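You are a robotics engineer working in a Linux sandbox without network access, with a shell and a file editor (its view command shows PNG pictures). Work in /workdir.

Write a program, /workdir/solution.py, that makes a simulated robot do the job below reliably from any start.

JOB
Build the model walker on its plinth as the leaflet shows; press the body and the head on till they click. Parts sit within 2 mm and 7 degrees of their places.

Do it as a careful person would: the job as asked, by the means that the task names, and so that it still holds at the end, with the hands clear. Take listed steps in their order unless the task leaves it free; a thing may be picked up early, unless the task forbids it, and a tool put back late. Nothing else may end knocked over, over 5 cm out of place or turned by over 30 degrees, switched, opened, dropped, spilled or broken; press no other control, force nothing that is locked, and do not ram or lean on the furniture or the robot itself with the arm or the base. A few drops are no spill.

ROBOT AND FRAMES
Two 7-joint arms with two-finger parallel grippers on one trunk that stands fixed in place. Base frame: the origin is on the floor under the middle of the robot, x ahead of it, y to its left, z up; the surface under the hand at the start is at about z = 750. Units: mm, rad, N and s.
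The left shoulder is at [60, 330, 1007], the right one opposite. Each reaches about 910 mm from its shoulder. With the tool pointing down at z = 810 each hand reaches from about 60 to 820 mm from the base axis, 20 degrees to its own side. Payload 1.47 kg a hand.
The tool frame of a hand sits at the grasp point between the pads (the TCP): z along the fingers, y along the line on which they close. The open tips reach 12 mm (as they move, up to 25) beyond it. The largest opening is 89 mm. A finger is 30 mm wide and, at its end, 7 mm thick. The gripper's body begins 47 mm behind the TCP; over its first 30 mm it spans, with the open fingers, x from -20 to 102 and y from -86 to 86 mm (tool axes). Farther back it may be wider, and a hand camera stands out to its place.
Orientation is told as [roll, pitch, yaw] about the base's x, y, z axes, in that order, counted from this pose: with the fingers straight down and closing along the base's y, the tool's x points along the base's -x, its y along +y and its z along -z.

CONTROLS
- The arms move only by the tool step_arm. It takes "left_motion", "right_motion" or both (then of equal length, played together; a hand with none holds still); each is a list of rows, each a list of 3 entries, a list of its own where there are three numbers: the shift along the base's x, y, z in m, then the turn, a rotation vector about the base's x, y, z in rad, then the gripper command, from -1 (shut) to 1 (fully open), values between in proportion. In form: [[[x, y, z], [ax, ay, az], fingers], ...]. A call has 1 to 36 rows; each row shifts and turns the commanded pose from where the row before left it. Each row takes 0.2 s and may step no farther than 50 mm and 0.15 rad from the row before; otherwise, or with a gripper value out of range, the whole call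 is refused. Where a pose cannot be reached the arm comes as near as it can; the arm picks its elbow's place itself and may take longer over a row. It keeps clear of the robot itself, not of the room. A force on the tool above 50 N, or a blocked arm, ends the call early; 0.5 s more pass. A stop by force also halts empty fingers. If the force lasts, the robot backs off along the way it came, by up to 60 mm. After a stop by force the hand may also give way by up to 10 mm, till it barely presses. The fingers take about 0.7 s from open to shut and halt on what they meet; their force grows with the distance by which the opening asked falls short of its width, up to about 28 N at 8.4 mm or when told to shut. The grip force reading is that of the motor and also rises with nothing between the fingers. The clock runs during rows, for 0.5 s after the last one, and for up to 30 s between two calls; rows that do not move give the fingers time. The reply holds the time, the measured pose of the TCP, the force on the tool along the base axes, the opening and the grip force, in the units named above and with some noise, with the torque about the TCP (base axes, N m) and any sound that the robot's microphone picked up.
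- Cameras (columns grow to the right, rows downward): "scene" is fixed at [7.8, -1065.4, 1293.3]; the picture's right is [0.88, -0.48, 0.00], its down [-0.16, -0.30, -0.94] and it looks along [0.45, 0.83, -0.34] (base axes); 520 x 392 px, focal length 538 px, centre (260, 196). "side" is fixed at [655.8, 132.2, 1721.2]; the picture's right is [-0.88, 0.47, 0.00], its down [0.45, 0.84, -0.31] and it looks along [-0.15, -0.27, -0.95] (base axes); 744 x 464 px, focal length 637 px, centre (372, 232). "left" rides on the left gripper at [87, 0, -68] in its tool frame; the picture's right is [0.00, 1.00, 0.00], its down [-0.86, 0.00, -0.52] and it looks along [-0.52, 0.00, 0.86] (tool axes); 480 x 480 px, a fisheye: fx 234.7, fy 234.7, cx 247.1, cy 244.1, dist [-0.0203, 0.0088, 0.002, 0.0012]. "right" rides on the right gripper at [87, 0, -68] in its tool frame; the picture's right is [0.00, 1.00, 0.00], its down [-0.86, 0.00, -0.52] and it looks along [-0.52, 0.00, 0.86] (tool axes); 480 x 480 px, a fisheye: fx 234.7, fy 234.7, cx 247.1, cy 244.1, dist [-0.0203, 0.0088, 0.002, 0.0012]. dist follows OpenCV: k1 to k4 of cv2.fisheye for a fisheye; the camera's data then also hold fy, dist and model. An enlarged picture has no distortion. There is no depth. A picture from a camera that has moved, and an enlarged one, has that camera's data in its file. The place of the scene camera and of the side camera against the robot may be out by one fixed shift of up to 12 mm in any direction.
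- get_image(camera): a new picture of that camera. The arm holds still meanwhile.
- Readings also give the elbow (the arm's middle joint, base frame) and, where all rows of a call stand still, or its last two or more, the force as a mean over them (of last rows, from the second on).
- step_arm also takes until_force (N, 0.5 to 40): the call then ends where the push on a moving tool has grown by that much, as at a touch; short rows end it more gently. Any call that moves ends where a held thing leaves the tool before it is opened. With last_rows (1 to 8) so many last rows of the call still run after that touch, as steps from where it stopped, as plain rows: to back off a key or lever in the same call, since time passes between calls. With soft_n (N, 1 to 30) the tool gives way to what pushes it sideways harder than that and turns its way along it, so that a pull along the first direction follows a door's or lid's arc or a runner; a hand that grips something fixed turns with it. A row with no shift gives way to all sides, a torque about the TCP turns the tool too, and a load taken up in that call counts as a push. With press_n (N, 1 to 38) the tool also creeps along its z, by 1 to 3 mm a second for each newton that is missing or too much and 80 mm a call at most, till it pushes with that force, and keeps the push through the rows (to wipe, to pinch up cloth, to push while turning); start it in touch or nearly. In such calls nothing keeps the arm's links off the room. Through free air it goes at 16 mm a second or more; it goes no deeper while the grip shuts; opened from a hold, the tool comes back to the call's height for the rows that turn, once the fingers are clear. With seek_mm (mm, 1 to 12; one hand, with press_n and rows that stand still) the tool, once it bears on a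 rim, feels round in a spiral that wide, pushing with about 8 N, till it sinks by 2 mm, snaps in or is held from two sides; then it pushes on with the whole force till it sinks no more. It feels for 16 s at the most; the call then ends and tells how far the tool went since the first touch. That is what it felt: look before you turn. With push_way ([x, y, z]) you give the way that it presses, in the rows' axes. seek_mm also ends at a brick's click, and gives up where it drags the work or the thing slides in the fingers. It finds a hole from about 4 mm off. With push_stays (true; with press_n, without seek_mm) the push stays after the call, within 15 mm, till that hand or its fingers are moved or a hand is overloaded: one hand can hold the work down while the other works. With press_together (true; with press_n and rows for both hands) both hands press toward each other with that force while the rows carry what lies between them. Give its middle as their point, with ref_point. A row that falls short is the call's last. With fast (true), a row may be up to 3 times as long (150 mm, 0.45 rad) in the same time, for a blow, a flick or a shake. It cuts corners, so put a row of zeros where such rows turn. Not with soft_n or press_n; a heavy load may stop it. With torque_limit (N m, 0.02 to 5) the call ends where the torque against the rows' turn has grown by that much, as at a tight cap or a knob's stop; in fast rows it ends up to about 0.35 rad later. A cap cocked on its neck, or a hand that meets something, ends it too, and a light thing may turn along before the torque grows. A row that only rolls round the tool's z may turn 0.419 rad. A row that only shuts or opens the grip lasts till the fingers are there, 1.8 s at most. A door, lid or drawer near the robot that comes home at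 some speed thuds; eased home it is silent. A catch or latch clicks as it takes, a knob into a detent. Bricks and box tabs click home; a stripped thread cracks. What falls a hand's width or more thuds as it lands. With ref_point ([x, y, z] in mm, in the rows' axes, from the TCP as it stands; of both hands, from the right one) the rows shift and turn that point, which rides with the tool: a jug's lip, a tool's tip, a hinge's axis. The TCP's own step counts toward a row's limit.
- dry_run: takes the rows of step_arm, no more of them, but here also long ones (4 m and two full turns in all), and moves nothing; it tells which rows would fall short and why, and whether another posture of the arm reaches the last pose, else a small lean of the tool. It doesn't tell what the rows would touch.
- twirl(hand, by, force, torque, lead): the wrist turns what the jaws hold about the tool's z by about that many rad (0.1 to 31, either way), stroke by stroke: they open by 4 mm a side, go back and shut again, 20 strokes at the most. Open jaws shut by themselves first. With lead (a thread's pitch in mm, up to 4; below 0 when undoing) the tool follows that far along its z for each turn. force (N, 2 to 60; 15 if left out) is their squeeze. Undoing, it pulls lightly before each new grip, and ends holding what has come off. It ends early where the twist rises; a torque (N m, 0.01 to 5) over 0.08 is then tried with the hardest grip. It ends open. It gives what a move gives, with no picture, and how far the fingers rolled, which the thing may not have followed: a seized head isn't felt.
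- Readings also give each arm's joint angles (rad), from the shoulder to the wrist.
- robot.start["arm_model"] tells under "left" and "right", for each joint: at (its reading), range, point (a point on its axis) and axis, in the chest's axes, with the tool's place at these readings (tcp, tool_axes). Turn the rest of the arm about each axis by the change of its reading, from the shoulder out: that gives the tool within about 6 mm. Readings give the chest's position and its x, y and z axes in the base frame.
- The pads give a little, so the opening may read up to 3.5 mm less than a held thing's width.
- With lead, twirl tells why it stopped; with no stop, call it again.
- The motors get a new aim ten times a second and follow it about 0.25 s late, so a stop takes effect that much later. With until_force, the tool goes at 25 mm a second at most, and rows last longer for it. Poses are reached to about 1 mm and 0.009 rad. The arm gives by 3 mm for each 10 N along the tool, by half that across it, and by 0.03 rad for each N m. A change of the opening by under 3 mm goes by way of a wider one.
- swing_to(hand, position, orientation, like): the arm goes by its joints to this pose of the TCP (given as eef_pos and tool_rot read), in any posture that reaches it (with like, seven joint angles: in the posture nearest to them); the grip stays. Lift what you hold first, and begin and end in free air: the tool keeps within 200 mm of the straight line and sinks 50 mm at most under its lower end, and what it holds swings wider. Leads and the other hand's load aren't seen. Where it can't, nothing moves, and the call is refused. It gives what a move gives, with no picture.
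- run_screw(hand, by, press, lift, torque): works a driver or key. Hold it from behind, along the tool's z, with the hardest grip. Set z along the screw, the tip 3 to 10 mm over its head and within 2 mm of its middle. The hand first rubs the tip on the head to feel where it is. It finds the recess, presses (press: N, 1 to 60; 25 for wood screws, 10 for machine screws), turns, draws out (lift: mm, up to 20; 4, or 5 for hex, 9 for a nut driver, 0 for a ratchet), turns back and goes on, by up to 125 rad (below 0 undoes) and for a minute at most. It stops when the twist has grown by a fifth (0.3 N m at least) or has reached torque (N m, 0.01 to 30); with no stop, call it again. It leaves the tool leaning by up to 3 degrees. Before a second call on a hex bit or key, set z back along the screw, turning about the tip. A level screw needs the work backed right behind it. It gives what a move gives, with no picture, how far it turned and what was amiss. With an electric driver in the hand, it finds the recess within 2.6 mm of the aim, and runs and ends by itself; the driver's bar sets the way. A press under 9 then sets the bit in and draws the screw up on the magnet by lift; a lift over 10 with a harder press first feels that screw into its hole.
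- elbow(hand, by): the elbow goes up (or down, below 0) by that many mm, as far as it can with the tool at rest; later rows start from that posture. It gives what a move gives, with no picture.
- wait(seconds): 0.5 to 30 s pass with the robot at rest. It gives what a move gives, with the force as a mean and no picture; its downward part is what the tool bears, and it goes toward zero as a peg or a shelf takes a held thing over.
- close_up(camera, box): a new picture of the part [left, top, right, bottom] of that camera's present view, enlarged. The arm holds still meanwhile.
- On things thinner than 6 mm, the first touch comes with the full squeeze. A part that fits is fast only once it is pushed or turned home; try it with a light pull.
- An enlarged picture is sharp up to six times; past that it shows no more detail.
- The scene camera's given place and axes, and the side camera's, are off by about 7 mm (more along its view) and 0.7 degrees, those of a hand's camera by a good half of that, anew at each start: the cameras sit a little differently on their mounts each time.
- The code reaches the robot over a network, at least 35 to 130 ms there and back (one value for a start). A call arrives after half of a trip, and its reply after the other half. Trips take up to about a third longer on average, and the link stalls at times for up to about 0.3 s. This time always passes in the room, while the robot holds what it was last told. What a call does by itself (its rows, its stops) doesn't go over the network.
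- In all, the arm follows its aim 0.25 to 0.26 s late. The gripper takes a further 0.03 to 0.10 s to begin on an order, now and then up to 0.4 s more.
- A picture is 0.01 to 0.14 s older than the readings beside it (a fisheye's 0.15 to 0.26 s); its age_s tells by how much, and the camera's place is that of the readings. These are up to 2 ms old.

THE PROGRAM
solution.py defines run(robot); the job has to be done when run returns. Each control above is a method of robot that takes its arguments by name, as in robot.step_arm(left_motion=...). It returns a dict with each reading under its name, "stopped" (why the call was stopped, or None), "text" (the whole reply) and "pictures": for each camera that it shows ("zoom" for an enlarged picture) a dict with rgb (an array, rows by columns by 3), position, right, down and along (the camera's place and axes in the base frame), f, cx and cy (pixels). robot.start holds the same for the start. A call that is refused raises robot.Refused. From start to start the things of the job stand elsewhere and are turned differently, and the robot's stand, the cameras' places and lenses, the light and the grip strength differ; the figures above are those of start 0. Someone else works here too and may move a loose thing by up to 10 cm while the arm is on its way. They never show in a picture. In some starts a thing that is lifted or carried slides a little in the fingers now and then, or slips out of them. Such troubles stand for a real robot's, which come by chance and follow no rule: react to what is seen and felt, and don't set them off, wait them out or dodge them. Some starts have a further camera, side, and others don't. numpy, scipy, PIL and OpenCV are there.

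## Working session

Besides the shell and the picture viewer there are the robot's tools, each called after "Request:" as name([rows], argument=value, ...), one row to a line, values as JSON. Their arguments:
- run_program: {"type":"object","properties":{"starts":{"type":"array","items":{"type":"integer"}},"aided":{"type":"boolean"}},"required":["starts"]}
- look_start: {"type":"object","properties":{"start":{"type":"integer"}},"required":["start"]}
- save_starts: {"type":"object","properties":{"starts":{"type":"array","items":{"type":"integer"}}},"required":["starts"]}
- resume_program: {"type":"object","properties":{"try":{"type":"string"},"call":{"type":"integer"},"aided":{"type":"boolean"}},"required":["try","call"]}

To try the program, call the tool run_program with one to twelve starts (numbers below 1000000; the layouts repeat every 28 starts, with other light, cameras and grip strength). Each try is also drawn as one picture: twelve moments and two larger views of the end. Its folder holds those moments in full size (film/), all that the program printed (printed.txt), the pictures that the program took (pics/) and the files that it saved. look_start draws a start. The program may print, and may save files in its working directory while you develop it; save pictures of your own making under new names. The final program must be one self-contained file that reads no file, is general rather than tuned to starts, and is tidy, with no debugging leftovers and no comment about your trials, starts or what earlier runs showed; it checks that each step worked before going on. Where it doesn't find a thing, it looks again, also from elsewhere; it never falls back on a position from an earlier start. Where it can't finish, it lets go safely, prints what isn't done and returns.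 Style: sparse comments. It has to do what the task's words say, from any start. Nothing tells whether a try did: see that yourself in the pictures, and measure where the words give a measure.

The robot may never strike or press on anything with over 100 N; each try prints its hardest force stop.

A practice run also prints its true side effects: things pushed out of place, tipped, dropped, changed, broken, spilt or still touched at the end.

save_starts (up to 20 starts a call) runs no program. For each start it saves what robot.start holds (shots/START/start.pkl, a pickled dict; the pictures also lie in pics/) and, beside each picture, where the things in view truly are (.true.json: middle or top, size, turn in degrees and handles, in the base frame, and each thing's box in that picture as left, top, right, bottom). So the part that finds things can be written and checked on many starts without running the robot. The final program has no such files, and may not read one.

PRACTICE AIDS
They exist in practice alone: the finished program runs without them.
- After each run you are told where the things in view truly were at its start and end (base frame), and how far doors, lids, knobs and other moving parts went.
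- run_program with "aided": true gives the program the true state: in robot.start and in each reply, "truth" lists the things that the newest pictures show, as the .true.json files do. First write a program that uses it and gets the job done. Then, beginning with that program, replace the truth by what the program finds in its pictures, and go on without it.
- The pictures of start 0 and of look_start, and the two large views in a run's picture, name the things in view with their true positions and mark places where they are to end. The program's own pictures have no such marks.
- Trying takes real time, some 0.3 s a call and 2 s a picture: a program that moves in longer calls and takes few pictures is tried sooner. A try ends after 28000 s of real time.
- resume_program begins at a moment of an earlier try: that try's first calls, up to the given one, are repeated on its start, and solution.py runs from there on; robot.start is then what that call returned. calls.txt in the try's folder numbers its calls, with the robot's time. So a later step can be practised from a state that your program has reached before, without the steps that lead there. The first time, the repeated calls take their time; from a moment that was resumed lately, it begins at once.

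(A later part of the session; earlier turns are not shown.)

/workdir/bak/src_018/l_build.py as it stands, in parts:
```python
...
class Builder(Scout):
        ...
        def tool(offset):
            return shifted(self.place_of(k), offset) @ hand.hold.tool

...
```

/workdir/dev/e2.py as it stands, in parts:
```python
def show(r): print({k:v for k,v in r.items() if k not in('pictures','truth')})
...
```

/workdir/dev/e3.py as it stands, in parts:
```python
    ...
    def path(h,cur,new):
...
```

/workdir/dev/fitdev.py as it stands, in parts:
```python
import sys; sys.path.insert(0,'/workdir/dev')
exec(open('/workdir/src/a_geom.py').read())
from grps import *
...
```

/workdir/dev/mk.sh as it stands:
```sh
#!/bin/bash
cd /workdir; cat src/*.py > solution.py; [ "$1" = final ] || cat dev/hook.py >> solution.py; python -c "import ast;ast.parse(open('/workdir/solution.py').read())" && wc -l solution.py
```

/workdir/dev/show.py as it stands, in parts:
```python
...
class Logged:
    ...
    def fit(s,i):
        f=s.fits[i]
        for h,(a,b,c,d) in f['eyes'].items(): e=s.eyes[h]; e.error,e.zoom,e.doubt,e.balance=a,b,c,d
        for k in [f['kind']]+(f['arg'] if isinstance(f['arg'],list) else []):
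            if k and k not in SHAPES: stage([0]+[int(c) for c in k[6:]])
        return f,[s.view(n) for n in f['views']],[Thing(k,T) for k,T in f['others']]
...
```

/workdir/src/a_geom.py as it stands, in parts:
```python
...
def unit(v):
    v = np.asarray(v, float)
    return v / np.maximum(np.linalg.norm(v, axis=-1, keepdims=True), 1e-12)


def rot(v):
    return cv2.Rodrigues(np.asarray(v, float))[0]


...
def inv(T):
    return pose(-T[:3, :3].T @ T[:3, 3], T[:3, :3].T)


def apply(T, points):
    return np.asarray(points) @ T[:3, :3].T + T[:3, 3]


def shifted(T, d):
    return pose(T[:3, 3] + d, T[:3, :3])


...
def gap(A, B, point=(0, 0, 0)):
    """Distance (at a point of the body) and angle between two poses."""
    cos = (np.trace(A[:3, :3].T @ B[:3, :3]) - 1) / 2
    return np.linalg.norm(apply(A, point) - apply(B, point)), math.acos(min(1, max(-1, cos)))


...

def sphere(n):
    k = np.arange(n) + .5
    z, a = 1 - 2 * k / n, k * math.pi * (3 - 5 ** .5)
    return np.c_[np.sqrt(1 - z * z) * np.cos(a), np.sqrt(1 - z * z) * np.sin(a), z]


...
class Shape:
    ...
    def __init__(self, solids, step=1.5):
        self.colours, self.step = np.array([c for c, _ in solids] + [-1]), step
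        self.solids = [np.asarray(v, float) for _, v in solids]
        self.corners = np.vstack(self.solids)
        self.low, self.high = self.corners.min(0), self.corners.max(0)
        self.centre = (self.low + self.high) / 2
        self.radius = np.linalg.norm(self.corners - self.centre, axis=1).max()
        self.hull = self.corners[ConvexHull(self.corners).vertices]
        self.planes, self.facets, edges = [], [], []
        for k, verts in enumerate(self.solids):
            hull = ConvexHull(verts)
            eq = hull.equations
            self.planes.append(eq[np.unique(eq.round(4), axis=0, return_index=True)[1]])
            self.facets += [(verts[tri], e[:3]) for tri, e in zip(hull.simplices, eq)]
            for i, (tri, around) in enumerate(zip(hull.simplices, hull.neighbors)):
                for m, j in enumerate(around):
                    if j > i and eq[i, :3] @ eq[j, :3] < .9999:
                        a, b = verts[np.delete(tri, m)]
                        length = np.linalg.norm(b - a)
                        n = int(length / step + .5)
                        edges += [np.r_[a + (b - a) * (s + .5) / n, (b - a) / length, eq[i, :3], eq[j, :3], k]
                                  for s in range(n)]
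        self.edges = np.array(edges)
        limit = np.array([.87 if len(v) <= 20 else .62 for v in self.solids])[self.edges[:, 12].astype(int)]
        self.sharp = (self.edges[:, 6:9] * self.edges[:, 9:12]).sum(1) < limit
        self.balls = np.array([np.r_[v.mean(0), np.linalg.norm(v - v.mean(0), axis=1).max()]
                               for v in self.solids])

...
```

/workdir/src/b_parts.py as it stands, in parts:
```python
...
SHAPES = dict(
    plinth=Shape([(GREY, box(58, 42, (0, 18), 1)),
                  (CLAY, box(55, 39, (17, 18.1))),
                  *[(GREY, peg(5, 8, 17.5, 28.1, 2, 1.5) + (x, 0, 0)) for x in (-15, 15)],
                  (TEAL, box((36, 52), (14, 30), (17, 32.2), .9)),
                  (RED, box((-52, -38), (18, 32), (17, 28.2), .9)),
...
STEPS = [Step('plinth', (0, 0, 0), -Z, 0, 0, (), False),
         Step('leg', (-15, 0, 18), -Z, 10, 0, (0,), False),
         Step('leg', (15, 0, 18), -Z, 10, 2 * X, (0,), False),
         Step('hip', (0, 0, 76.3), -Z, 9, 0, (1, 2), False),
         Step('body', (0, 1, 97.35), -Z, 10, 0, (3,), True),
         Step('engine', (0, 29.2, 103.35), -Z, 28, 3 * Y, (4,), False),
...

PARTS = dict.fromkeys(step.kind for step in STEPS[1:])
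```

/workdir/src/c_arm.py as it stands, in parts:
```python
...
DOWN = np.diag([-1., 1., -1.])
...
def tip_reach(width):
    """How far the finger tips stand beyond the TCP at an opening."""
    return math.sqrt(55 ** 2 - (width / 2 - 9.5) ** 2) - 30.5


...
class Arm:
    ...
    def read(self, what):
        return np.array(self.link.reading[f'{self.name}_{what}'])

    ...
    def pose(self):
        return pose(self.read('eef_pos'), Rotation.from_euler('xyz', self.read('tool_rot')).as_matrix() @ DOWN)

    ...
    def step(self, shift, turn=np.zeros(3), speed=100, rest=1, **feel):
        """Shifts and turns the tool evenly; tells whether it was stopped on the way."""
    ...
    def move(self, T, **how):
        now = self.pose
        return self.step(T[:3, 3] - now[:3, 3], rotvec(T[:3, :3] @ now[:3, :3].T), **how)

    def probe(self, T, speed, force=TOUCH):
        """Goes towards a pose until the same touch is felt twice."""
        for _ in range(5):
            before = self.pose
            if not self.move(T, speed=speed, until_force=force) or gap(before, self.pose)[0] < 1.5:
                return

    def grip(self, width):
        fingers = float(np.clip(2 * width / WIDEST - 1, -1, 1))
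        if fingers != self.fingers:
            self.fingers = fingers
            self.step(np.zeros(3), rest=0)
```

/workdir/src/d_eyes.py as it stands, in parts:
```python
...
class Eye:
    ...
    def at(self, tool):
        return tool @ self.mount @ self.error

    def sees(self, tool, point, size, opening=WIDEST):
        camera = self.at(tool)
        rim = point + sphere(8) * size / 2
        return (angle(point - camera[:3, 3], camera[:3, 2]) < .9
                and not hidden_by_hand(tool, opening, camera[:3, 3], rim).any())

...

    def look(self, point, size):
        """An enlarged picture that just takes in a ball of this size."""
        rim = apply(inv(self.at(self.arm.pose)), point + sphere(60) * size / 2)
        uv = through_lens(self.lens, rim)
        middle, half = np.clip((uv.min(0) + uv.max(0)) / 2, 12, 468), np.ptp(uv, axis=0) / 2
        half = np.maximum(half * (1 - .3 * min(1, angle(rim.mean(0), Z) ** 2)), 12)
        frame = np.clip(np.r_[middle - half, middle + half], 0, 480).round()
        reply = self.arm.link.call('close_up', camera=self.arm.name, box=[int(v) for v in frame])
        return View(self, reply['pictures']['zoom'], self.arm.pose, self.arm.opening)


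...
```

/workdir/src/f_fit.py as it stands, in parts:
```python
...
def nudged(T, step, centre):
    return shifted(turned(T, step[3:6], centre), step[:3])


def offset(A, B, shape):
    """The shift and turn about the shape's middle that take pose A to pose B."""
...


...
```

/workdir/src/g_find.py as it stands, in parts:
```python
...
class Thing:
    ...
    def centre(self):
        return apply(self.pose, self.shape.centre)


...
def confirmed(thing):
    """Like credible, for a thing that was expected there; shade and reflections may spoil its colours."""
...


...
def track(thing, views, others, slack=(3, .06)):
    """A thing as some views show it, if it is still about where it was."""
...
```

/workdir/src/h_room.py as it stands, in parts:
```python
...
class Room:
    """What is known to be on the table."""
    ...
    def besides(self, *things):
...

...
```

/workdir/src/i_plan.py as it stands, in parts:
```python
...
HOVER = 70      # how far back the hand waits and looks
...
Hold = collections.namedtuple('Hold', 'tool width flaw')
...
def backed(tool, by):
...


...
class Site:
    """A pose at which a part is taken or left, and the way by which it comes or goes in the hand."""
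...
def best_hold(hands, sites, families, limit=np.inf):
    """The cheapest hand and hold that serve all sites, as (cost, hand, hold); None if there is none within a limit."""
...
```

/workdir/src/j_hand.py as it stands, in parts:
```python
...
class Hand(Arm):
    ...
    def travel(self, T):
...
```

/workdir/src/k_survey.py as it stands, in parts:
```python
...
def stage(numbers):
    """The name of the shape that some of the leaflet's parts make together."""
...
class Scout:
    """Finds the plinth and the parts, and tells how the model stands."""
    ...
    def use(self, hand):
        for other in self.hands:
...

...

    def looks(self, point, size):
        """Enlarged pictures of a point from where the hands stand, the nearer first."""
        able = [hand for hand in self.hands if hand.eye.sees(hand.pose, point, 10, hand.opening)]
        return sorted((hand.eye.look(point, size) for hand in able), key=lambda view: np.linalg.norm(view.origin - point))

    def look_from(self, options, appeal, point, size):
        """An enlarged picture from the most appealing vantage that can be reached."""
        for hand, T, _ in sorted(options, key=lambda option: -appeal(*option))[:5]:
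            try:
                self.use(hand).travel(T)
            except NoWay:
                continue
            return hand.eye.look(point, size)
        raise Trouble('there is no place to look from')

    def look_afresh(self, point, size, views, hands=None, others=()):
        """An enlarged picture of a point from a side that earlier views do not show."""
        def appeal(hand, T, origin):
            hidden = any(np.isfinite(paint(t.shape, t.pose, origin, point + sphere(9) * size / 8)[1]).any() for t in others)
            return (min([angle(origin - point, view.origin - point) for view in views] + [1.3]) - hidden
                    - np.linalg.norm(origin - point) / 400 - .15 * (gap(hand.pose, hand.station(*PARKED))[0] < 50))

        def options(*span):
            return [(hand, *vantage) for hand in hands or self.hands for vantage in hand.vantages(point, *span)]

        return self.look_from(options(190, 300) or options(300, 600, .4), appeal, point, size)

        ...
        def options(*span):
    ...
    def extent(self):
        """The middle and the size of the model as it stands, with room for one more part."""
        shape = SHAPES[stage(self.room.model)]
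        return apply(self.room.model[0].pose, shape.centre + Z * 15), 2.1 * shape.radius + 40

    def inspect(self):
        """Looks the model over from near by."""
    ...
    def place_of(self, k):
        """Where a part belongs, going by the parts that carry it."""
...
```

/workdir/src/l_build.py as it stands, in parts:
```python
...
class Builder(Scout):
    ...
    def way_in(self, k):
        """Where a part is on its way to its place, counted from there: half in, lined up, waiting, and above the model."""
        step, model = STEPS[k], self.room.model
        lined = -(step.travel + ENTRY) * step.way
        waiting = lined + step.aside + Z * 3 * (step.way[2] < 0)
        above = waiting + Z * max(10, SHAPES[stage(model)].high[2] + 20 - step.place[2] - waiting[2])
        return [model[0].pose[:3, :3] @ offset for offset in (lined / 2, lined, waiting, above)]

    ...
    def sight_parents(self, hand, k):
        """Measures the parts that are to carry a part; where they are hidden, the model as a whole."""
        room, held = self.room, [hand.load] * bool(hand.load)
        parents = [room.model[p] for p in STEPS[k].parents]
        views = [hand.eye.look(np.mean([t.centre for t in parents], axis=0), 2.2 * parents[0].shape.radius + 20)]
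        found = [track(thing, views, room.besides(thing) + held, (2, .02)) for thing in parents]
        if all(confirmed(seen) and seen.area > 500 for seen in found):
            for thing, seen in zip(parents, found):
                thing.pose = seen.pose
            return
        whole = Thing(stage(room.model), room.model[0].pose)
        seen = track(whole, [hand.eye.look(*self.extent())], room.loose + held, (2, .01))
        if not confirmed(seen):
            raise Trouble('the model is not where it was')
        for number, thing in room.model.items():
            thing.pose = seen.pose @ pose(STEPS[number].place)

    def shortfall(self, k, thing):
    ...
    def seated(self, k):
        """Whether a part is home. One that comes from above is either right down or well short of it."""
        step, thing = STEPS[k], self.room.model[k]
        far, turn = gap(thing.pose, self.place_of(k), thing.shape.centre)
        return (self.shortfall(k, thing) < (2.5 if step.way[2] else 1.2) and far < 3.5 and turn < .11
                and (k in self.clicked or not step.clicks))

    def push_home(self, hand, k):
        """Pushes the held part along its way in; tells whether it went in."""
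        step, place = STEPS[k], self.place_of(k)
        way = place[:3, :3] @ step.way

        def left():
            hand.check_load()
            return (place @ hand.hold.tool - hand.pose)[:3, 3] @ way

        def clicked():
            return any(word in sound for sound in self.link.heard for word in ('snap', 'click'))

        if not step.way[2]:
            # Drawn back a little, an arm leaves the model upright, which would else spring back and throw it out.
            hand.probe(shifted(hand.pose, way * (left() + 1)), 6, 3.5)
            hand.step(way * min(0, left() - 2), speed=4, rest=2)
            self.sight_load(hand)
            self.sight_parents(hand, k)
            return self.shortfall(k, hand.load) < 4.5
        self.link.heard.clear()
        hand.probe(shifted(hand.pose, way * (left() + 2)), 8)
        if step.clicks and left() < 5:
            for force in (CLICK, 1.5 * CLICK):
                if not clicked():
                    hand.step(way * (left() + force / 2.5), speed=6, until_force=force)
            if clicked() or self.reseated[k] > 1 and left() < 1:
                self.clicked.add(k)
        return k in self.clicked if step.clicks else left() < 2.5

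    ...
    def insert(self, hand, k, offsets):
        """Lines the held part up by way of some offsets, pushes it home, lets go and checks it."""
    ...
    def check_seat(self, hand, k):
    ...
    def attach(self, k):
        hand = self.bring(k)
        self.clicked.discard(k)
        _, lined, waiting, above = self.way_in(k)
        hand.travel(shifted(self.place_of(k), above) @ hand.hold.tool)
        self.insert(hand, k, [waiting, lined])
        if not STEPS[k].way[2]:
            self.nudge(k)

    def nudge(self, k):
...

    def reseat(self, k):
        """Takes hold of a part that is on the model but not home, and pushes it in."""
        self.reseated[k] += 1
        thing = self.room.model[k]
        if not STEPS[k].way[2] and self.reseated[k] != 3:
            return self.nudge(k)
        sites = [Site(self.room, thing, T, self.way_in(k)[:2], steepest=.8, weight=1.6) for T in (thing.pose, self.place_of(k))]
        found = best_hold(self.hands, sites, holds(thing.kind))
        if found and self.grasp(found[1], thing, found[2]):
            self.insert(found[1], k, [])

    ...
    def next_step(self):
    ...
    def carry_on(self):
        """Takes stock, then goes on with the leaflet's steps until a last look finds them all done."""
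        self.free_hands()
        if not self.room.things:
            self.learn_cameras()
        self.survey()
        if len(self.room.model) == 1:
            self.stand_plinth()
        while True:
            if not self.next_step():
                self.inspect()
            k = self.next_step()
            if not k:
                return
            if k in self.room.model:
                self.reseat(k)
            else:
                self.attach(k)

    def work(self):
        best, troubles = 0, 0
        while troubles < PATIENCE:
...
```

```bash
cd /workdir; cat > /tmp/t1.py <<'E'
exec(open('/workdir/dev/show.py').read().split("if __name__")[0])
np.set_printoptions(precision=1,suppress=True)
for run in sys.argv[1:]:
  L=Logged(run)
  for i,f in enumerate(L.fits):
    if f['name']=='track' and f['kind']=='plinth' and len(f['views'])>=2 and len(f['others'])>5:
        f,V,O=L.fit(i); n=sum(np.linalg.norm(o.centre[:2]-f['T'][:2,3])<60 for o in O)+1
        whole=Thing(stage(range(n)),f['T']); print(i,n,f['views'])
        c=[x for x in V[0].truth if x['name']=='display plinth']
        for v in V:
            t=track(whole,[v],[],(3,.01)); o=offset(whole.pose,t.pose,whole.shape); ray=unit(whole.centre-v.origin)
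            print('   ',v.eye.arm.name,v.tool[:3,3].round(),'dist %.0f'%np.linalg.norm(whole.centre-v.origin),'off',o[:3],'along %.1f'%(o[:3]@ray),np.degrees(o[3:]),'ag %.2f %.2f'%t.agreement, 'plinth err',apply(t.pose,SHAPES['plinth'].centre)-c[0]['centre'] if c else '')
E
python /tmp/t1.py 021_start30 021_start29
```

```text
66 6 [85, 86]
    left [ 560.  345. 1125.] dist 540 off [ 0.5 -1.7 -1.3] along 2.2 [ 0.   0.3 -0.2] ag 0.77 0.71 plinth err [ 0.5 -3.  -0. ]
    right [ 560. -345. 1125.] dist 581 off [ 0.3  1.6 -1.3] along 2.1 [ 0.1  0.3 -0.1] ag 0.79 0.80 plinth err [ 0.2  0.4 -0. ]
109 9 [124, 125, 126]
    right [560.   8. 979.] dist 216 off [ 1.  -0.4  1.4] along -1.7 [ 0.3 -0.3 -0.4] ag 0.50 0.65 plinth err [0.5 0.1 1. ]
    right [529.  23. 991.] dist 223 off [-0.5 -0.1 -0.6] along 0.2 [-0.1 -0.6 -0.3] ag 0.74 0.68 plinth err [-0.7 -0.1 -1. ]
    right [559. -98. 929.] dist 208 off [-1.4  0.1 -0.6] along -0.3 [ 0.2 -0.4 -0.2] ag 0.69 0.67 plinth err [-1.8  0.5 -1. ]
121 9 [130, 131, 132]
    right [506.  23. 966.] dist 215 off [ 0.4  0.1 -0.7] along 0.7 [ 0.1  0.2 -0.6] ag 0.68 0.72 plinth err [ 0.4  0.6 -0.1]
    right [514. -46. 963.] dist 232 off [-0.2 -0.4 -0.2] along -0.2 [ 0.6  0.1 -0.3] ag 0.73 0.78 plinth err [-0.1  0.5  0.5]
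    right [575.  39. 991.] dist 219 off [ 0.1  0.1 -1. ] along 0.9 [ 0.   0.2 -0.4] ag 0.61 0.68 plinth err [ 0.1  0.3 -0.4]
133 9 [136, 137, 138]
    left [584. 128. 946.] dist 202 off [ 2.6 -1.  -0.8] along -0.1 [ 1.2  1.6 -0.2] ag 0.69 0.70 plinth err [-0.1 -1.  -0.2]
    left [454. -25. 927.] dist 200 off [ 2.  -1.6 -2.4] along 1.5 [ 1.4  1.5 -0.3] ag 0.61 0.64 plinth err [-0.6 -1.4 -1.8]
    left [537. 119. 960.] dist 214 off [ 1.2 -1.1 -1.2] along 1.9 [ 0.9  1.2 -0.2] ag 0.70 0.65 plinth err [-1.  -1.5 -0.5]
151 9 [148, 149, 150]
    right [548. -33. 975.] dist 215 off [-0.2  1.  -0.3] along 0.2 [-0.3  0.2 -0.8] ag 0.56 0.65 plinth err [0.2 0.8 1.2]
    right [565. -65. 975.] dist 241 off [ 0.2 -0.2 -0.1] along -0.1 [ 0.4 -0.3 -0.9] ag 0.72 0.68 plinth err [1.2 0.4 1.3]
    right [479.  12. 965.] dist 252 off [-0.6  0.2 -0.9] along -0.0 [-0.3 -0.  -0.3] ag 0.76 0.69 plinth err [0.1 0.1 0.6]
163 9 [154, 155, 156]
    left [601.  78. 973.] dist 203 off [ 1.1 -0.4  0.3] along -0.1 [ 0.3  1.3 -0.7] ag 0.62 0.65 plinth err [-1.  -1.3  1.4]
    left [618. 143. 968.] dist 267 off [ 1.1 -1.2 -1.4] along 1.0 [ 0.6  0.9 -0.3] ag 0.69 0.63 plinth err [-0.5 -1.9 -0.4]
    left [572. -14. 981.] dist 205 off [ 1.3  0.1 -3. ] along 2.3 [ 0.6  1.  -0.7] ag 0.66 0.65 plinth err [-0.5 -0.6 -1.9]
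62 6 [82, 81]
    right [ 560. -346. 1125.] dist 533 off [0.7 0.5 0.1] along 0.2 [0.2 0.3 0.1] ag 0.75 0.80 plinth err [1.1 1.  0.1]
    left [ 560.  345. 1125.] dist 636 off [-0.5 -1.2 -1.2] along 1.8 [ 0.1  0.1 -0. ] ag 0.74 0.75 plinth err [ 0.1 -0.8 -1.2]
104 9 [119, 120, 121]
    right [377. -82. 959.] dist 205 off [ 1.7 -0.4 -1.2] along 0.8 [ 1.1  0.1 -0.3] ag 0.63 0.68 plinth err [ 2.4  0.1 -0.8]
    right [349.  42. 946.] dist 270 off [ 0.1 -0.7 -0.3] along 0.7 [-0.1  0.3 -0. ] ag 0.67 0.68 plinth err [ 0.5 -1.6  0. ]
    right [510. -25. 965.] dist 252 off [ 0.4 -0.2 -0.5] along 0.2 [ 0.3  0.8 -0.4] ag 0.69 0.67 plinth err [ 0.4 -0.7 -0.2]
116 9 [125, 126, 127]
    right [526.  -6. 936.] dist 206 off [-0.3 -0.4 -0.3] along 0.4 [-0.3 -0.3 -0.1] ag 0.64 0.65 plinth err [ 0.9 -0.7 -0. ]
    right [382.   3. 936.] dist 234 off [-0.3  0.1 -2.7] along 1.6 [-0.2 -0.6  0.1] ag 0.73 0.70 plinth err [ 1.2 -0.1 -2.4]
    right [363. -88. 950.] dist 222 off [-0.4  0.1 -0.8] along 0.5 [-0.1 -0.6  0.1] ag 0.69 0.65 plinth err [ 1.1  0.  -0.5]
128 9 [131, 132, 133]
    right [495. -64. 954.] dist 203 off [ 0.7 -0.6 -1.8] along 0.7 [-0.1  1.4 -0.2] ag 0.63 0.69 plinth err [ 0.6 -0.7 -0.8]
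    right [363. -76. 961.] dist 205 off [ 0.9 -1.   0.1] along -0.4 [ 1.   0.6 -0. ] ag 0.66 0.66 plinth err [1.7 0.2 1. ]
    right [427.  27. 975.] dist 250 off [ 0.9 -0.7 -0.8] along 1.3 [ 0.4  0.5 -0.2] ag 0.69 0.71 plinth err [ 1.7 -0.3  0.2]
```

```bash
cd /workdir; cat > dev/t_rev.py <<'E'
exec(open('/workdir/dev/show.py').read().split("if __name__")[0])
np.set_printoptions(precision=1,suppress=True)
def register(model,views,others):
    whole = Thing(stage(model), model[0].pose)
    found = [(view, seen) for view in views if confirmed(seen := track(whole, [view], others, (3, .02)))]
    if found:
        mean = np.mean([offset(whole.pose, seen.pose, whole.shape) for _, seen in found], axis=0)
        model[0].pose = nudged(whole.pose, mean, whole.centre)
        for view, seen in found:
            view.given = model[0].pose @ inv(seen.pose) @ view.given
for run in sys.argv[1:]:
  L=Logged(run)
  for i,f in enumerate(L.fits):
    if f['name']=='track' and f['kind']=='plinth' and len(f['views'])>=2 and len(f['others'])>5:
      for mode in (0,1):
        f,V,O=L.fit(i); n=sum(np.linalg.norm(o.centre[:2]-f['T'][:2,3])<60 for o in O)+1
        S=Scout.__new__(Scout); S.room=Room(); S.room.leaflet=O[-1]; T=f['T0']
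        S.room.model={k:Thing(STEPS[k].kind,T@pose(STEPS[k].place)) for k in range(n)}
        if mode: register(S.room.model,V,[O[-1]])
        out=[]
        for k in range(n):
            m=S.room.model; th=m[k]=Thing(STEPS[k].kind,S.place_of(k) if k else m[0].pose); seen=track(th,V,S.room.besides(th)); o=offset(th.pose,seen.pose,th.shape)
            if confirmed(seen): th.pose=seen.pose
            out.append('%s%d/%d%s'%(STEPS[k].kind[0],seen.agreement[0]*100,seen.agreement[1]*100,' ' if confirmed(seen) else '!')+('%s%.0f'%(m[0].pose[:3,:3].T@o[:3],np.degrees(np.linalg.norm(o[3:]))) if k>3 else ''))
        print(i,mode,' '.join(out).replace('  ',' '))
E
python dev/t_rev.py 021_start30 021_start29
```

```text
66 0 p80/93 l81/75 l79/70 h58/74 b80/78 [-0. -0.2 -1. ]0 e64/60 [ 0.3 -0.6 0.5]1
66 1 p79/92 l82/75 l79/69 h41/74 b82/80 [ 0. -0.1 -0.6]0 e65/62 [ 0.3 -0.4 0.3]1
109 0 p61/77 l66/56! l74/64 h-9/56! b74/62 [-0. -0.7 0.8]1 e45/59![ 0.2 0.4 -0.4]2 c68/76 [-1.8 0.4 -1.7]5 d74/81 [ 1.2 -0.1 -1.7]5 h86/71 [-0.1 0.2 -0.6]0
109 1 p62/79 l68/60 l75/64 h3/56! b75/69 [ 0.4 -2.1 1.6]1 e44/60![ 0.2 -0.1 -0.5]2 c68/76 [-1.8 0.6 -1.7]4 d75/79 [ 0.7 0. -1.9]5 h86/67 [-0.1 -0.2 -0.7]0
121 0 p61/81 l77/75 l74/66 h38/53! b69/67 [ 0.6 0.3 -0.4]1 e50/72 [-0. -0. 0.]1 c76/81 [-0.9 0.4 -1. ]2 d72/77 [ 1.3 0.2 -1.4]5 h85/72 [-0.3 -0.3 -0.2]2
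121 1 p61/81 l77/75 l73/65 h38/56! b69/67 [-0.  0.1 -0.1]1 e51/71 [ 0.1 -0.  0. ]1 c74/81 [-0.7 0.5 -1.1]3 d72/77 [ 1.3 0.2 -1.4]5 h86/73 [-0.6 -0.3 -0.2]2
133 0 p59/64 l67/55! l80/65 h-14/51! b73/70 [-1.3 -2.7 -0.2]3 e46/66 [-0. -0.6 -1.2]3 c66/77 [-1.3 -0.6 -1.8]5 d69/72 [ 1. -0.6 -0.5]3 h90/62 [-0.3 -0.1 -0.4]1
133 1 p60/63 l69/57 l82/64 h-4/52! b75/70 [ 0. -0.6 1. ]2 e45/66 [-0. -0.6 -0.6]3 c67/76 [-1.4 -0.1 -1.3]4 d69/71 [ 0.4 -0.4 -0.9]3 h90/62 [-0.1 0.1 -0.1]1
151 0 p59/73 l77/70 l65/68 h27/66! b64/77 [0.2 0.5 0.2]2 e50/75 [ 0.3 -0.  0.1]1 c82/79 [-0.5 0.9 -1. ]3 d72/81 [ 1.6 0.7 -1. ]5 h89/63 [0.3 0.1 0.3]1
151 1 p60/72 l79/70 l67/71 h26/66! b63/77 [ 0.  0.6 -0. ]1 e49/75 [ 0.4 -0.4 0.1]2 c81/78 [-0.2 0.8 -1.1]4 d69/80 [ 1.5 0.5 -0.7]4 h89/61 [-0.  0.1 0.4]1
163 0 p54/67 l63/52! l76/65 h-3/59! b60/65 [ 0. -1.2 -1.3]2 e42/65 [-0.1 -0.6 -0.1]3 c64/75 [-1.4 0.3 -0.9]3 d65/78 [ 0.2 -0.1 -0.5]3 h87/61 [-0.3 -0. -0.1]0
163 1 p55/69 l63/52! l75/66 h0/58! b62/66 [-0.2 -0.9 -1.1]2 e42/68 [-0.1 -0.5 0. ]2 c65/76 [-1.1 0.3 -0.8]3 d67/78 [ 0.2 0. -0.7]3 h87/61 [-0.1 0.1 0. ]0
62 0 p75/89 l76/78 l76/77 h46/68 b82/75 [ 0.7 -0.7 -0.9]2 e53/77 [-0.7 -0.7 0.5]2
62 1 p75/89 l76/78 l76/78 h38/68 b81/76 [ 0.3 -1.5 -0.5]3 e52/77 [-0.5 -0.2 0.4]2
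104 0 p54/75 l76/75 l69/68 h49/71 b77/70 [-0.5 0.1 -0.3]0 e66/64 [ 0.3 -0.4 0.2]3 c71/81 [-1.9 0.2 -1.4]5 d55/73 [ 0.7 0.2 -1.1]4 h88/69 [ 0.5 0.1 -0.6]1
104 1 p56/75 l76/74 l70/71 h49/69 b77/70 [ 0.4 -0.4 0.1]1 e67/71 [ 0.3 -0.4 -0.2]2 c71/81 [-1.8 0.2 -1.4]5 d57/75 [ 0.6 0.4 -1.3]2 h88/68 [ 0.3 -0.3 -0.4]1
116 0 p65/70 l75/56 l66/56! h5/54! b81/76 [ 0.7 -0.6 -1.1]1 e59/59![-0.5 -0.1 -0.8]2 c53/65 [-0.4 -0.3 -0.7]3 d71/79 [ 1.3 0.2 -1.1]4 h89/74 [-0.1 -0.2 -0.6]0
116 1 p65/73 l76/56 l66/58! h8/60! b82/77 [ 0.7 -0.3 -1. ]0 e59/60 [-0.4 -0.2 -0.7]2 c53/65 [-0.4 -0.2 -0.7]3 d72/79 [ 1.2 0.2 -1.2]4 h89/75 [-0.1 -0.1 -0.6]0
128 0 p62/69 l73/69 l70/70 h42/67 b69/70 [-0.4 -1.5 0.8]2 e64/57![-0. -0.1 -0.4]1 c63/81 [-1.3 -0.1 -1.4]4 d70/72 [ 0.6 0.1 -0.7]3 h90/70 [-0.2 -0.1 -0.4]1
128 1 p62/72 l72/70 l72/71 h36/62! b69/70 [-0.6 1.1 -0.1]1 e62/57![-0.2 -0. -0.2]1 c62/82 [-1.  0. -1.1]4 d71/74 [ 0.2 -0.1 -0.9]3 h90/70 [-0.3 0.1 -0.2]1
```

```bash
cd /workdir; S=370 python dev/show.py 021_start30 133 136 138 v124 v125 v126
```

```text
(no output)
```

View /tmp/v.png

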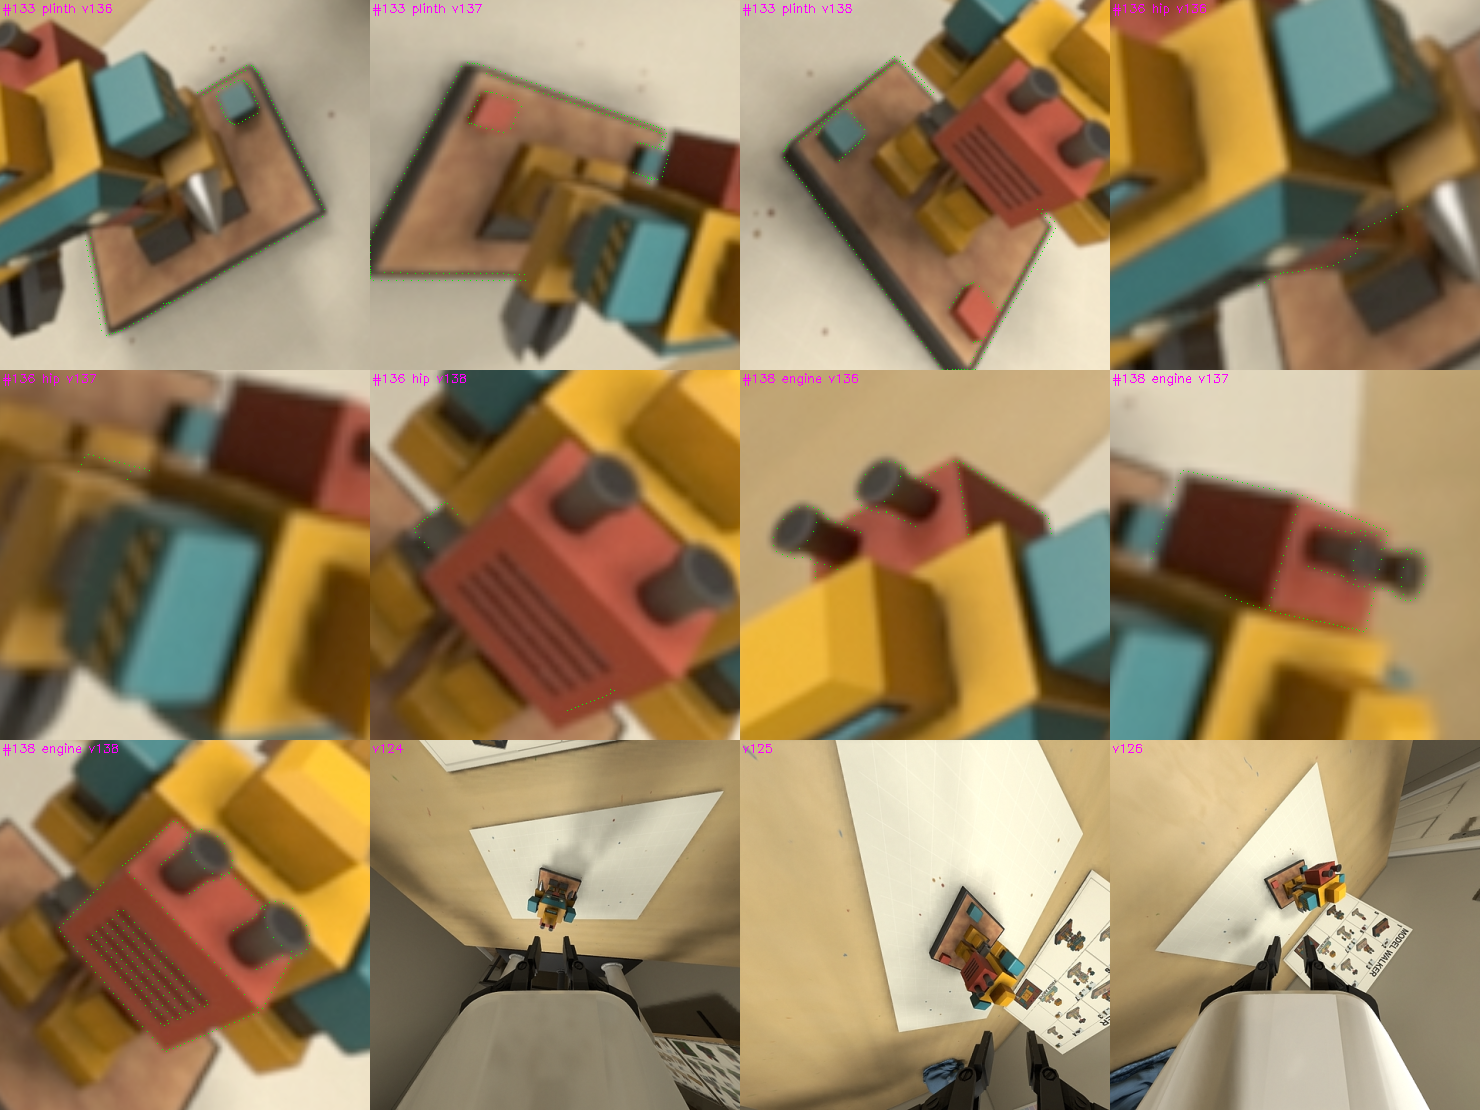

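```bash
cd /workdir; cp -r src bak/src_021; python - <<'E'
import re
def sub(f,a,b):
    s=open(f).read(); assert s.count(a)==1,(f,a,s.count(a)); open(f,'w').write(s.replace(a,b))
sub('src/d_eyes.py','''    def look(self, point, size):
        """An enlarged picture that just takes in a ball of this size."""
        rim = apply(inv(self.at(self.arm.pose)), point + sphere(60) * size / 2)
''','''    def look(self, points, size):
        """An enlarged picture that just takes in balls of this size round one or more points."""
        rim = np.reshape(points, (-1, 1, 3)) + sphere(60) * size / 2
        rim = apply(inv(self.at(self.arm.pose)), rim.reshape(-1, 3))
''')
sub('src/a_geom.py','''def sphere(n):''','''def middle_of(points):
    points = np.reshape(points, (-1, 3))
    return (points.min(0) + points.max(0)) / 2


def sphere(n):''')
sub('src/a_geom.py','self.centre = (self.low + self.high) / 2','self.centre = middle_of(self.corners)')
sub('src/a_geom.py','self.low, self.high = self.corners.min(0), self.corners.max(0)\n        ','')
sub('src/l_build.py','SHAPES[stage(model)].high[2] + 20','SHAPES[stage(model)].hull[:, 2].max() + 20')
sub('src/k_survey.py','''    def looks(self, point, size):
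        """Enlarged pictures of a point from where the hands stand, the nearer first."""
        able = [hand for hand in self.hands if hand.eye.sees(hand.pose, point, 10, hand.opening)]
        return sorted((hand.eye.look(point, size) for hand in able), key=lambda view: np.linalg.norm(view.origin - point))

    def look_from(self, options, appeal, point, size):''','''    def looks(self, points, size):
        """Enlarged pictures from where the hands stand, the nearer first."""
        point = middle_of(points)
        able = [hand for hand in self.hands if hand.eye.sees(hand.pose, point, 10, hand.opening)]
        return sorted((hand.eye.look(points, size) for hand in able), key=lambda view: np.linalg.norm(view.origin - point))

    def look_from(self, options, appeal, points, size):''')
sub('src/k_survey.py','''                continue
            return hand.eye.look(point, size)''','''                continue
            return hand.eye.look(points, size)''')
sub('src/k_survey.py','''    def look_afresh(self, point, size, views, hands=None, others=()):
        """An enlarged picture of a point from a side that earlier views do not show."""
''','''    def look_afresh(self, points, size, views, hands=None, others=()):
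        """An enlarged picture from a side that earlier views do not show."""
        point = middle_of(points)

''')
sub('src/k_survey.py','options(300, 600, .4), appeal, point, size)','options(300, 600, .4), appeal, points, size)')
sub('src/k_survey.py','''        """The middle and the size of the model as it stands, with room for one more part."""
        shape = SHAPES[stage(self.room.model)]
        return apply(self.room.model[0].pose, shape.centre + Z * 15), 2.1 * shape.radius + 40
''','''        """The corners of the model, with the parts that may come next, and a margin to look at round them."""
        model = self.room.model
        corners = [SHAPES[step.kind].hull + step.place for step in STEPS if set(step.parents) <= set(model)]
        return apply(model[0].pose, np.vstack(corners)), 30
''')
sub('src/b_parts.py','''PARTS = dict.fromkeys(step.kind for step in STEPS[1:])
''','''PARTS = dict.fromkeys(step.kind for step in STEPS[1:])
ARMS, HEAD = (6, 7), 8
''')
f='src/l_build.py'
sub(f,'''            for thing, seen in zip(parents, found):
                thing.pose = seen.pose
            return
''','''            before = self.place_of(k)
            for thing, seen in zip(parents, found):
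                thing.pose = seen.pose
            for number, thing in room.model.items():
                if STEPS[number].parents == STEPS[k].parents:
                    thing.pose = self.place_of(k) @ inv(before) @ thing.pose
            return
''')
sub(f,'''        """Whether a part is home. One that comes from above is either right down or well short of it."""''','''        """Whether a part is home, as far as a picture tells. The arms sag a little in their sockets."""''')
sub(f,'''        return (self.shortfall(k, thing) < (2.5 if step.way[2] else 1.2) and far < 3.5 and turn < .11
''','''        return (self.shortfall(k, thing) < (3 if k in ARMS else 2.5) and far < 4 and turn < .125
''')
sub(f,"        if not step.way[2]:\n","        if k in ARMS:\n")
s=open(f).read(); a=s.index('        if not STEPS[k].way[2]:\n            self.nudge(k)'); b=s.index('    def reseat')
s=s[:a]+'''
    def nudge(self, numbers):
        """Pushes the shoulders of arms home with the side of the shut fingers, and eases off slowly."""
        model = self.room.model
        ways = {k: model[0].pose[:3, :3] @ STEPS[k].way for k in numbers if k in model}

        def contact(k):
            return self.place_of(k) @ pose(35 * Z - 24 * STEPS[k].way)

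        turns = [rot(X * lean) @ rot(Z * yaw) @ DOWN for lean in (0, -.3, .3, -.55, .55) for yaw in (0, math.pi)]
        found = ways and best_hold(self.hands, [Site(self.room, model[k], contact(k), [-12 * ways[k]]) for k in ways],
                                   [[Hold(pose(-tip_reach(6) * R[:, 2], R), 6, 0)] for R in turns])
        if not found:
            return
        _, hand, hold = found
        above = backed(pose(middle_of([contact(k)[:3, 3] for k in ways]), contact(min(ways))[:3, :3]) @ hold.tool, HOVER + 10)
        self.use(hand).travel(above)
        hand.grip(40)
        self.sight_parents(hand, min(ways))
        hand.grip(hold.width)
        for k, way in ways.items():
            tool = contact(k) @ hold.tool
            beside = shifted(tool, -12 * way)
            hand.move(backed(beside, HOVER - 10))
            hand.probe(beside, 25)
            if gap(hand.pose, beside)[0] < 3:
                hand.probe(shifted(tool, 2 * way), 6, 4)
                hand.move(shifted(tool, -4 * way), speed=5, rest=0)
            hand.move(shifted(backed(hand.pose, HOVER - 10), -8 * way))
        hand.move(above)
        hand.grip(40)
        for k in ways:
            model[k].pose = self.place_of(k)
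            self.check_seat(hand, k)

'''+s[b:]
open(f,'w').write(s)
sub(f,'''        if not STEPS[k].way[2] and self.reseated[k] != 3:
            return self.nudge(k)''','''        if k in ARMS and self.reseated[k] != 3:
            return self.nudge([k])''')
sub(f,'''        while True:
            if not self.next_step():
                self.inspect()
            k = self.next_step()
            if not k:
                return
            if k in self.room.model:
                self.reseat(k)
            else:
                self.attach(k)
''','''        while True:
            while k := self.next_step():
                if k in self.room.model:
                    self.reseat(k)
                else:
                    self.attach(k)
            self.inspect()
            if not self.next_step():
                # The arms are a loose fit and work their way out a little.
                self.nudge(ARMS)
                if not self.next_step():
                    return
''')
sub(f,'''        self.insert(hand, k, [waiting, lined])
''','''        self.insert(hand, k, [waiting, lined])
        if k == ARMS[-1]:
            self.nudge(ARMS)
''')
sub('src/b_parts.py','ARMS, HEAD = (6, 7), 8','ARMS = (6, 7)')
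E
grep -n "\.high\|\.low" src/*.py dev/hook.py; ls dev/resume.pkl; dev/mk.sh; python -c "
import sys; sys.path.insert(0,'.'); import solution"
```

```text
2145 solution.py
ls: cannot access 'dev/resume.pkl': No such file or directory
```

Request:
run_program(starts=[56,59], aided=true)

```text
start 56: the program ran to its end; ended at 673 s after 389 calls; force stops 0; side effects: none; picture: runs/022_start56/film.png
truly, at the start (base frame, mm): display plinth middle [541.0, 130.0, 775.0], turned 76.0 degrees; walker leg middle [689.0, -221.0, 792.0], turned -62.0 degrees; walker leg middle [674.0, -140.0, 792.0], turned 63.0 degrees; walker hip block middle [372.0, -290.0, 765.0], turned -94.0 degrees; engine pack middle [483.0, -30.0, 782.0], turned -170.0 degrees; claw arm middle [585.0, -242.0, 784.0], turned 48.0 degrees; drill arm middle [666.0, -304.0, 784.0], turned 13.0 degrees; walker body middle [486.0, -197.0, 785.0], turned -15.0 degrees; walker head middle [449.0, 29.0, 761.0], turned 83.0 degrees; cream project board middle [600.0, -79.0, 754.0], turned -90.0 degrees
truly, at the end (base frame, mm): display plinth middle [560.0, 68.0, 775.0], turned 76.0 degrees; walker leg middle [561.0, 52.0, 810.0], turned 76.0 degrees; walker leg middle [569.0, 81.0, 810.0], turned 75.0 degrees; walker hip block middle [562.0, 67.0, 850.0], turned 75.0 degrees; engine pack middle [532.0, 75.0, 885.0], turned 75.0 degrees; claw arm middle [565.0, 36.0, 871.0], turned 75.0 degrees; drill arm middle [581.0, 92.0, 871.0], turned 75.0 degrees; walker body middle [560.0, 67.0, 882.0], turned 75.0 degrees; walker head middle [560.0, 67.0, 911.0], turned 75.0 degrees
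Taking stock, as the claw is not seen on the model.
Taking stock, as the head is not seen on the model.
The walker is built.

start 59: the program ran to its end; ended at 1597 s after 934 calls; force stops 0; side effects: none; picture: runs/022_start59/film.png
truly, at the start (base frame, mm): display plinth middle [589.0, -158.0, 775.0], turned -174.0 degrees; walker leg middle [659.0, -17.0, 792.0], turned -11.0 degrees; walker leg middle [501.0, -255.0, 783.0], turned -137.0 degrees; walker hip block middle [696.0, -407.0, 771.0], turned -147.0 degrees; engine pack middle [505.0, -47.0, 773.0], turned 41.0 degrees; claw arm middle [480.0, 43.0, 774.0], turned 97.0 degrees; drill arm middle [810.0, 15.0, 768.0], turned -180.0 degrees; walker body middle [596.0, -438.0, 776.0], turned 163.0 degrees; walker head middle [630.0, 148.0, 760.0], turned -147.0 degrees; cream project board middle [655.0, -150.0, 754.0], turned -90.0 degrees
truly, at the end (base frame, mm): display plinth middle [441.0, -149.0, 766.0], turned -174.0 degrees; walker leg middle [426.0, -146.0, 801.0], turned -174.0 degrees; walker leg middle [456.0, -143.0, 801.0], turned -174.0 degrees; walker hip block middle [441.0, -147.0, 841.0], turned -174.0 degrees; engine pack middle [445.0, -178.0, 876.0], turned -174.0 degrees; claw arm middle [470.0, -133.0, 862.0], turned -174.0 degrees; drill arm middle [411.0, -139.0, 862.0], turned -174.0 degrees; walker body middle [442.0, -150.0, 873.0], turned -174.0 degrees; walker head middle [442.0, -149.0, 902.0], turned -174.0 degrees
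Taking stock, as the claw has left the fingers.
Taking stock, as the claw has left the fingers.
Taking stock, as no good hold on the claw was had.
Taking stock, as something is in the way of the claw.
Taking stock, as the claw is not to be seen.
Taking stock, as the claw has left the fingers.
Taking stock, as the claw has left the fingers.
The walker is built.
```

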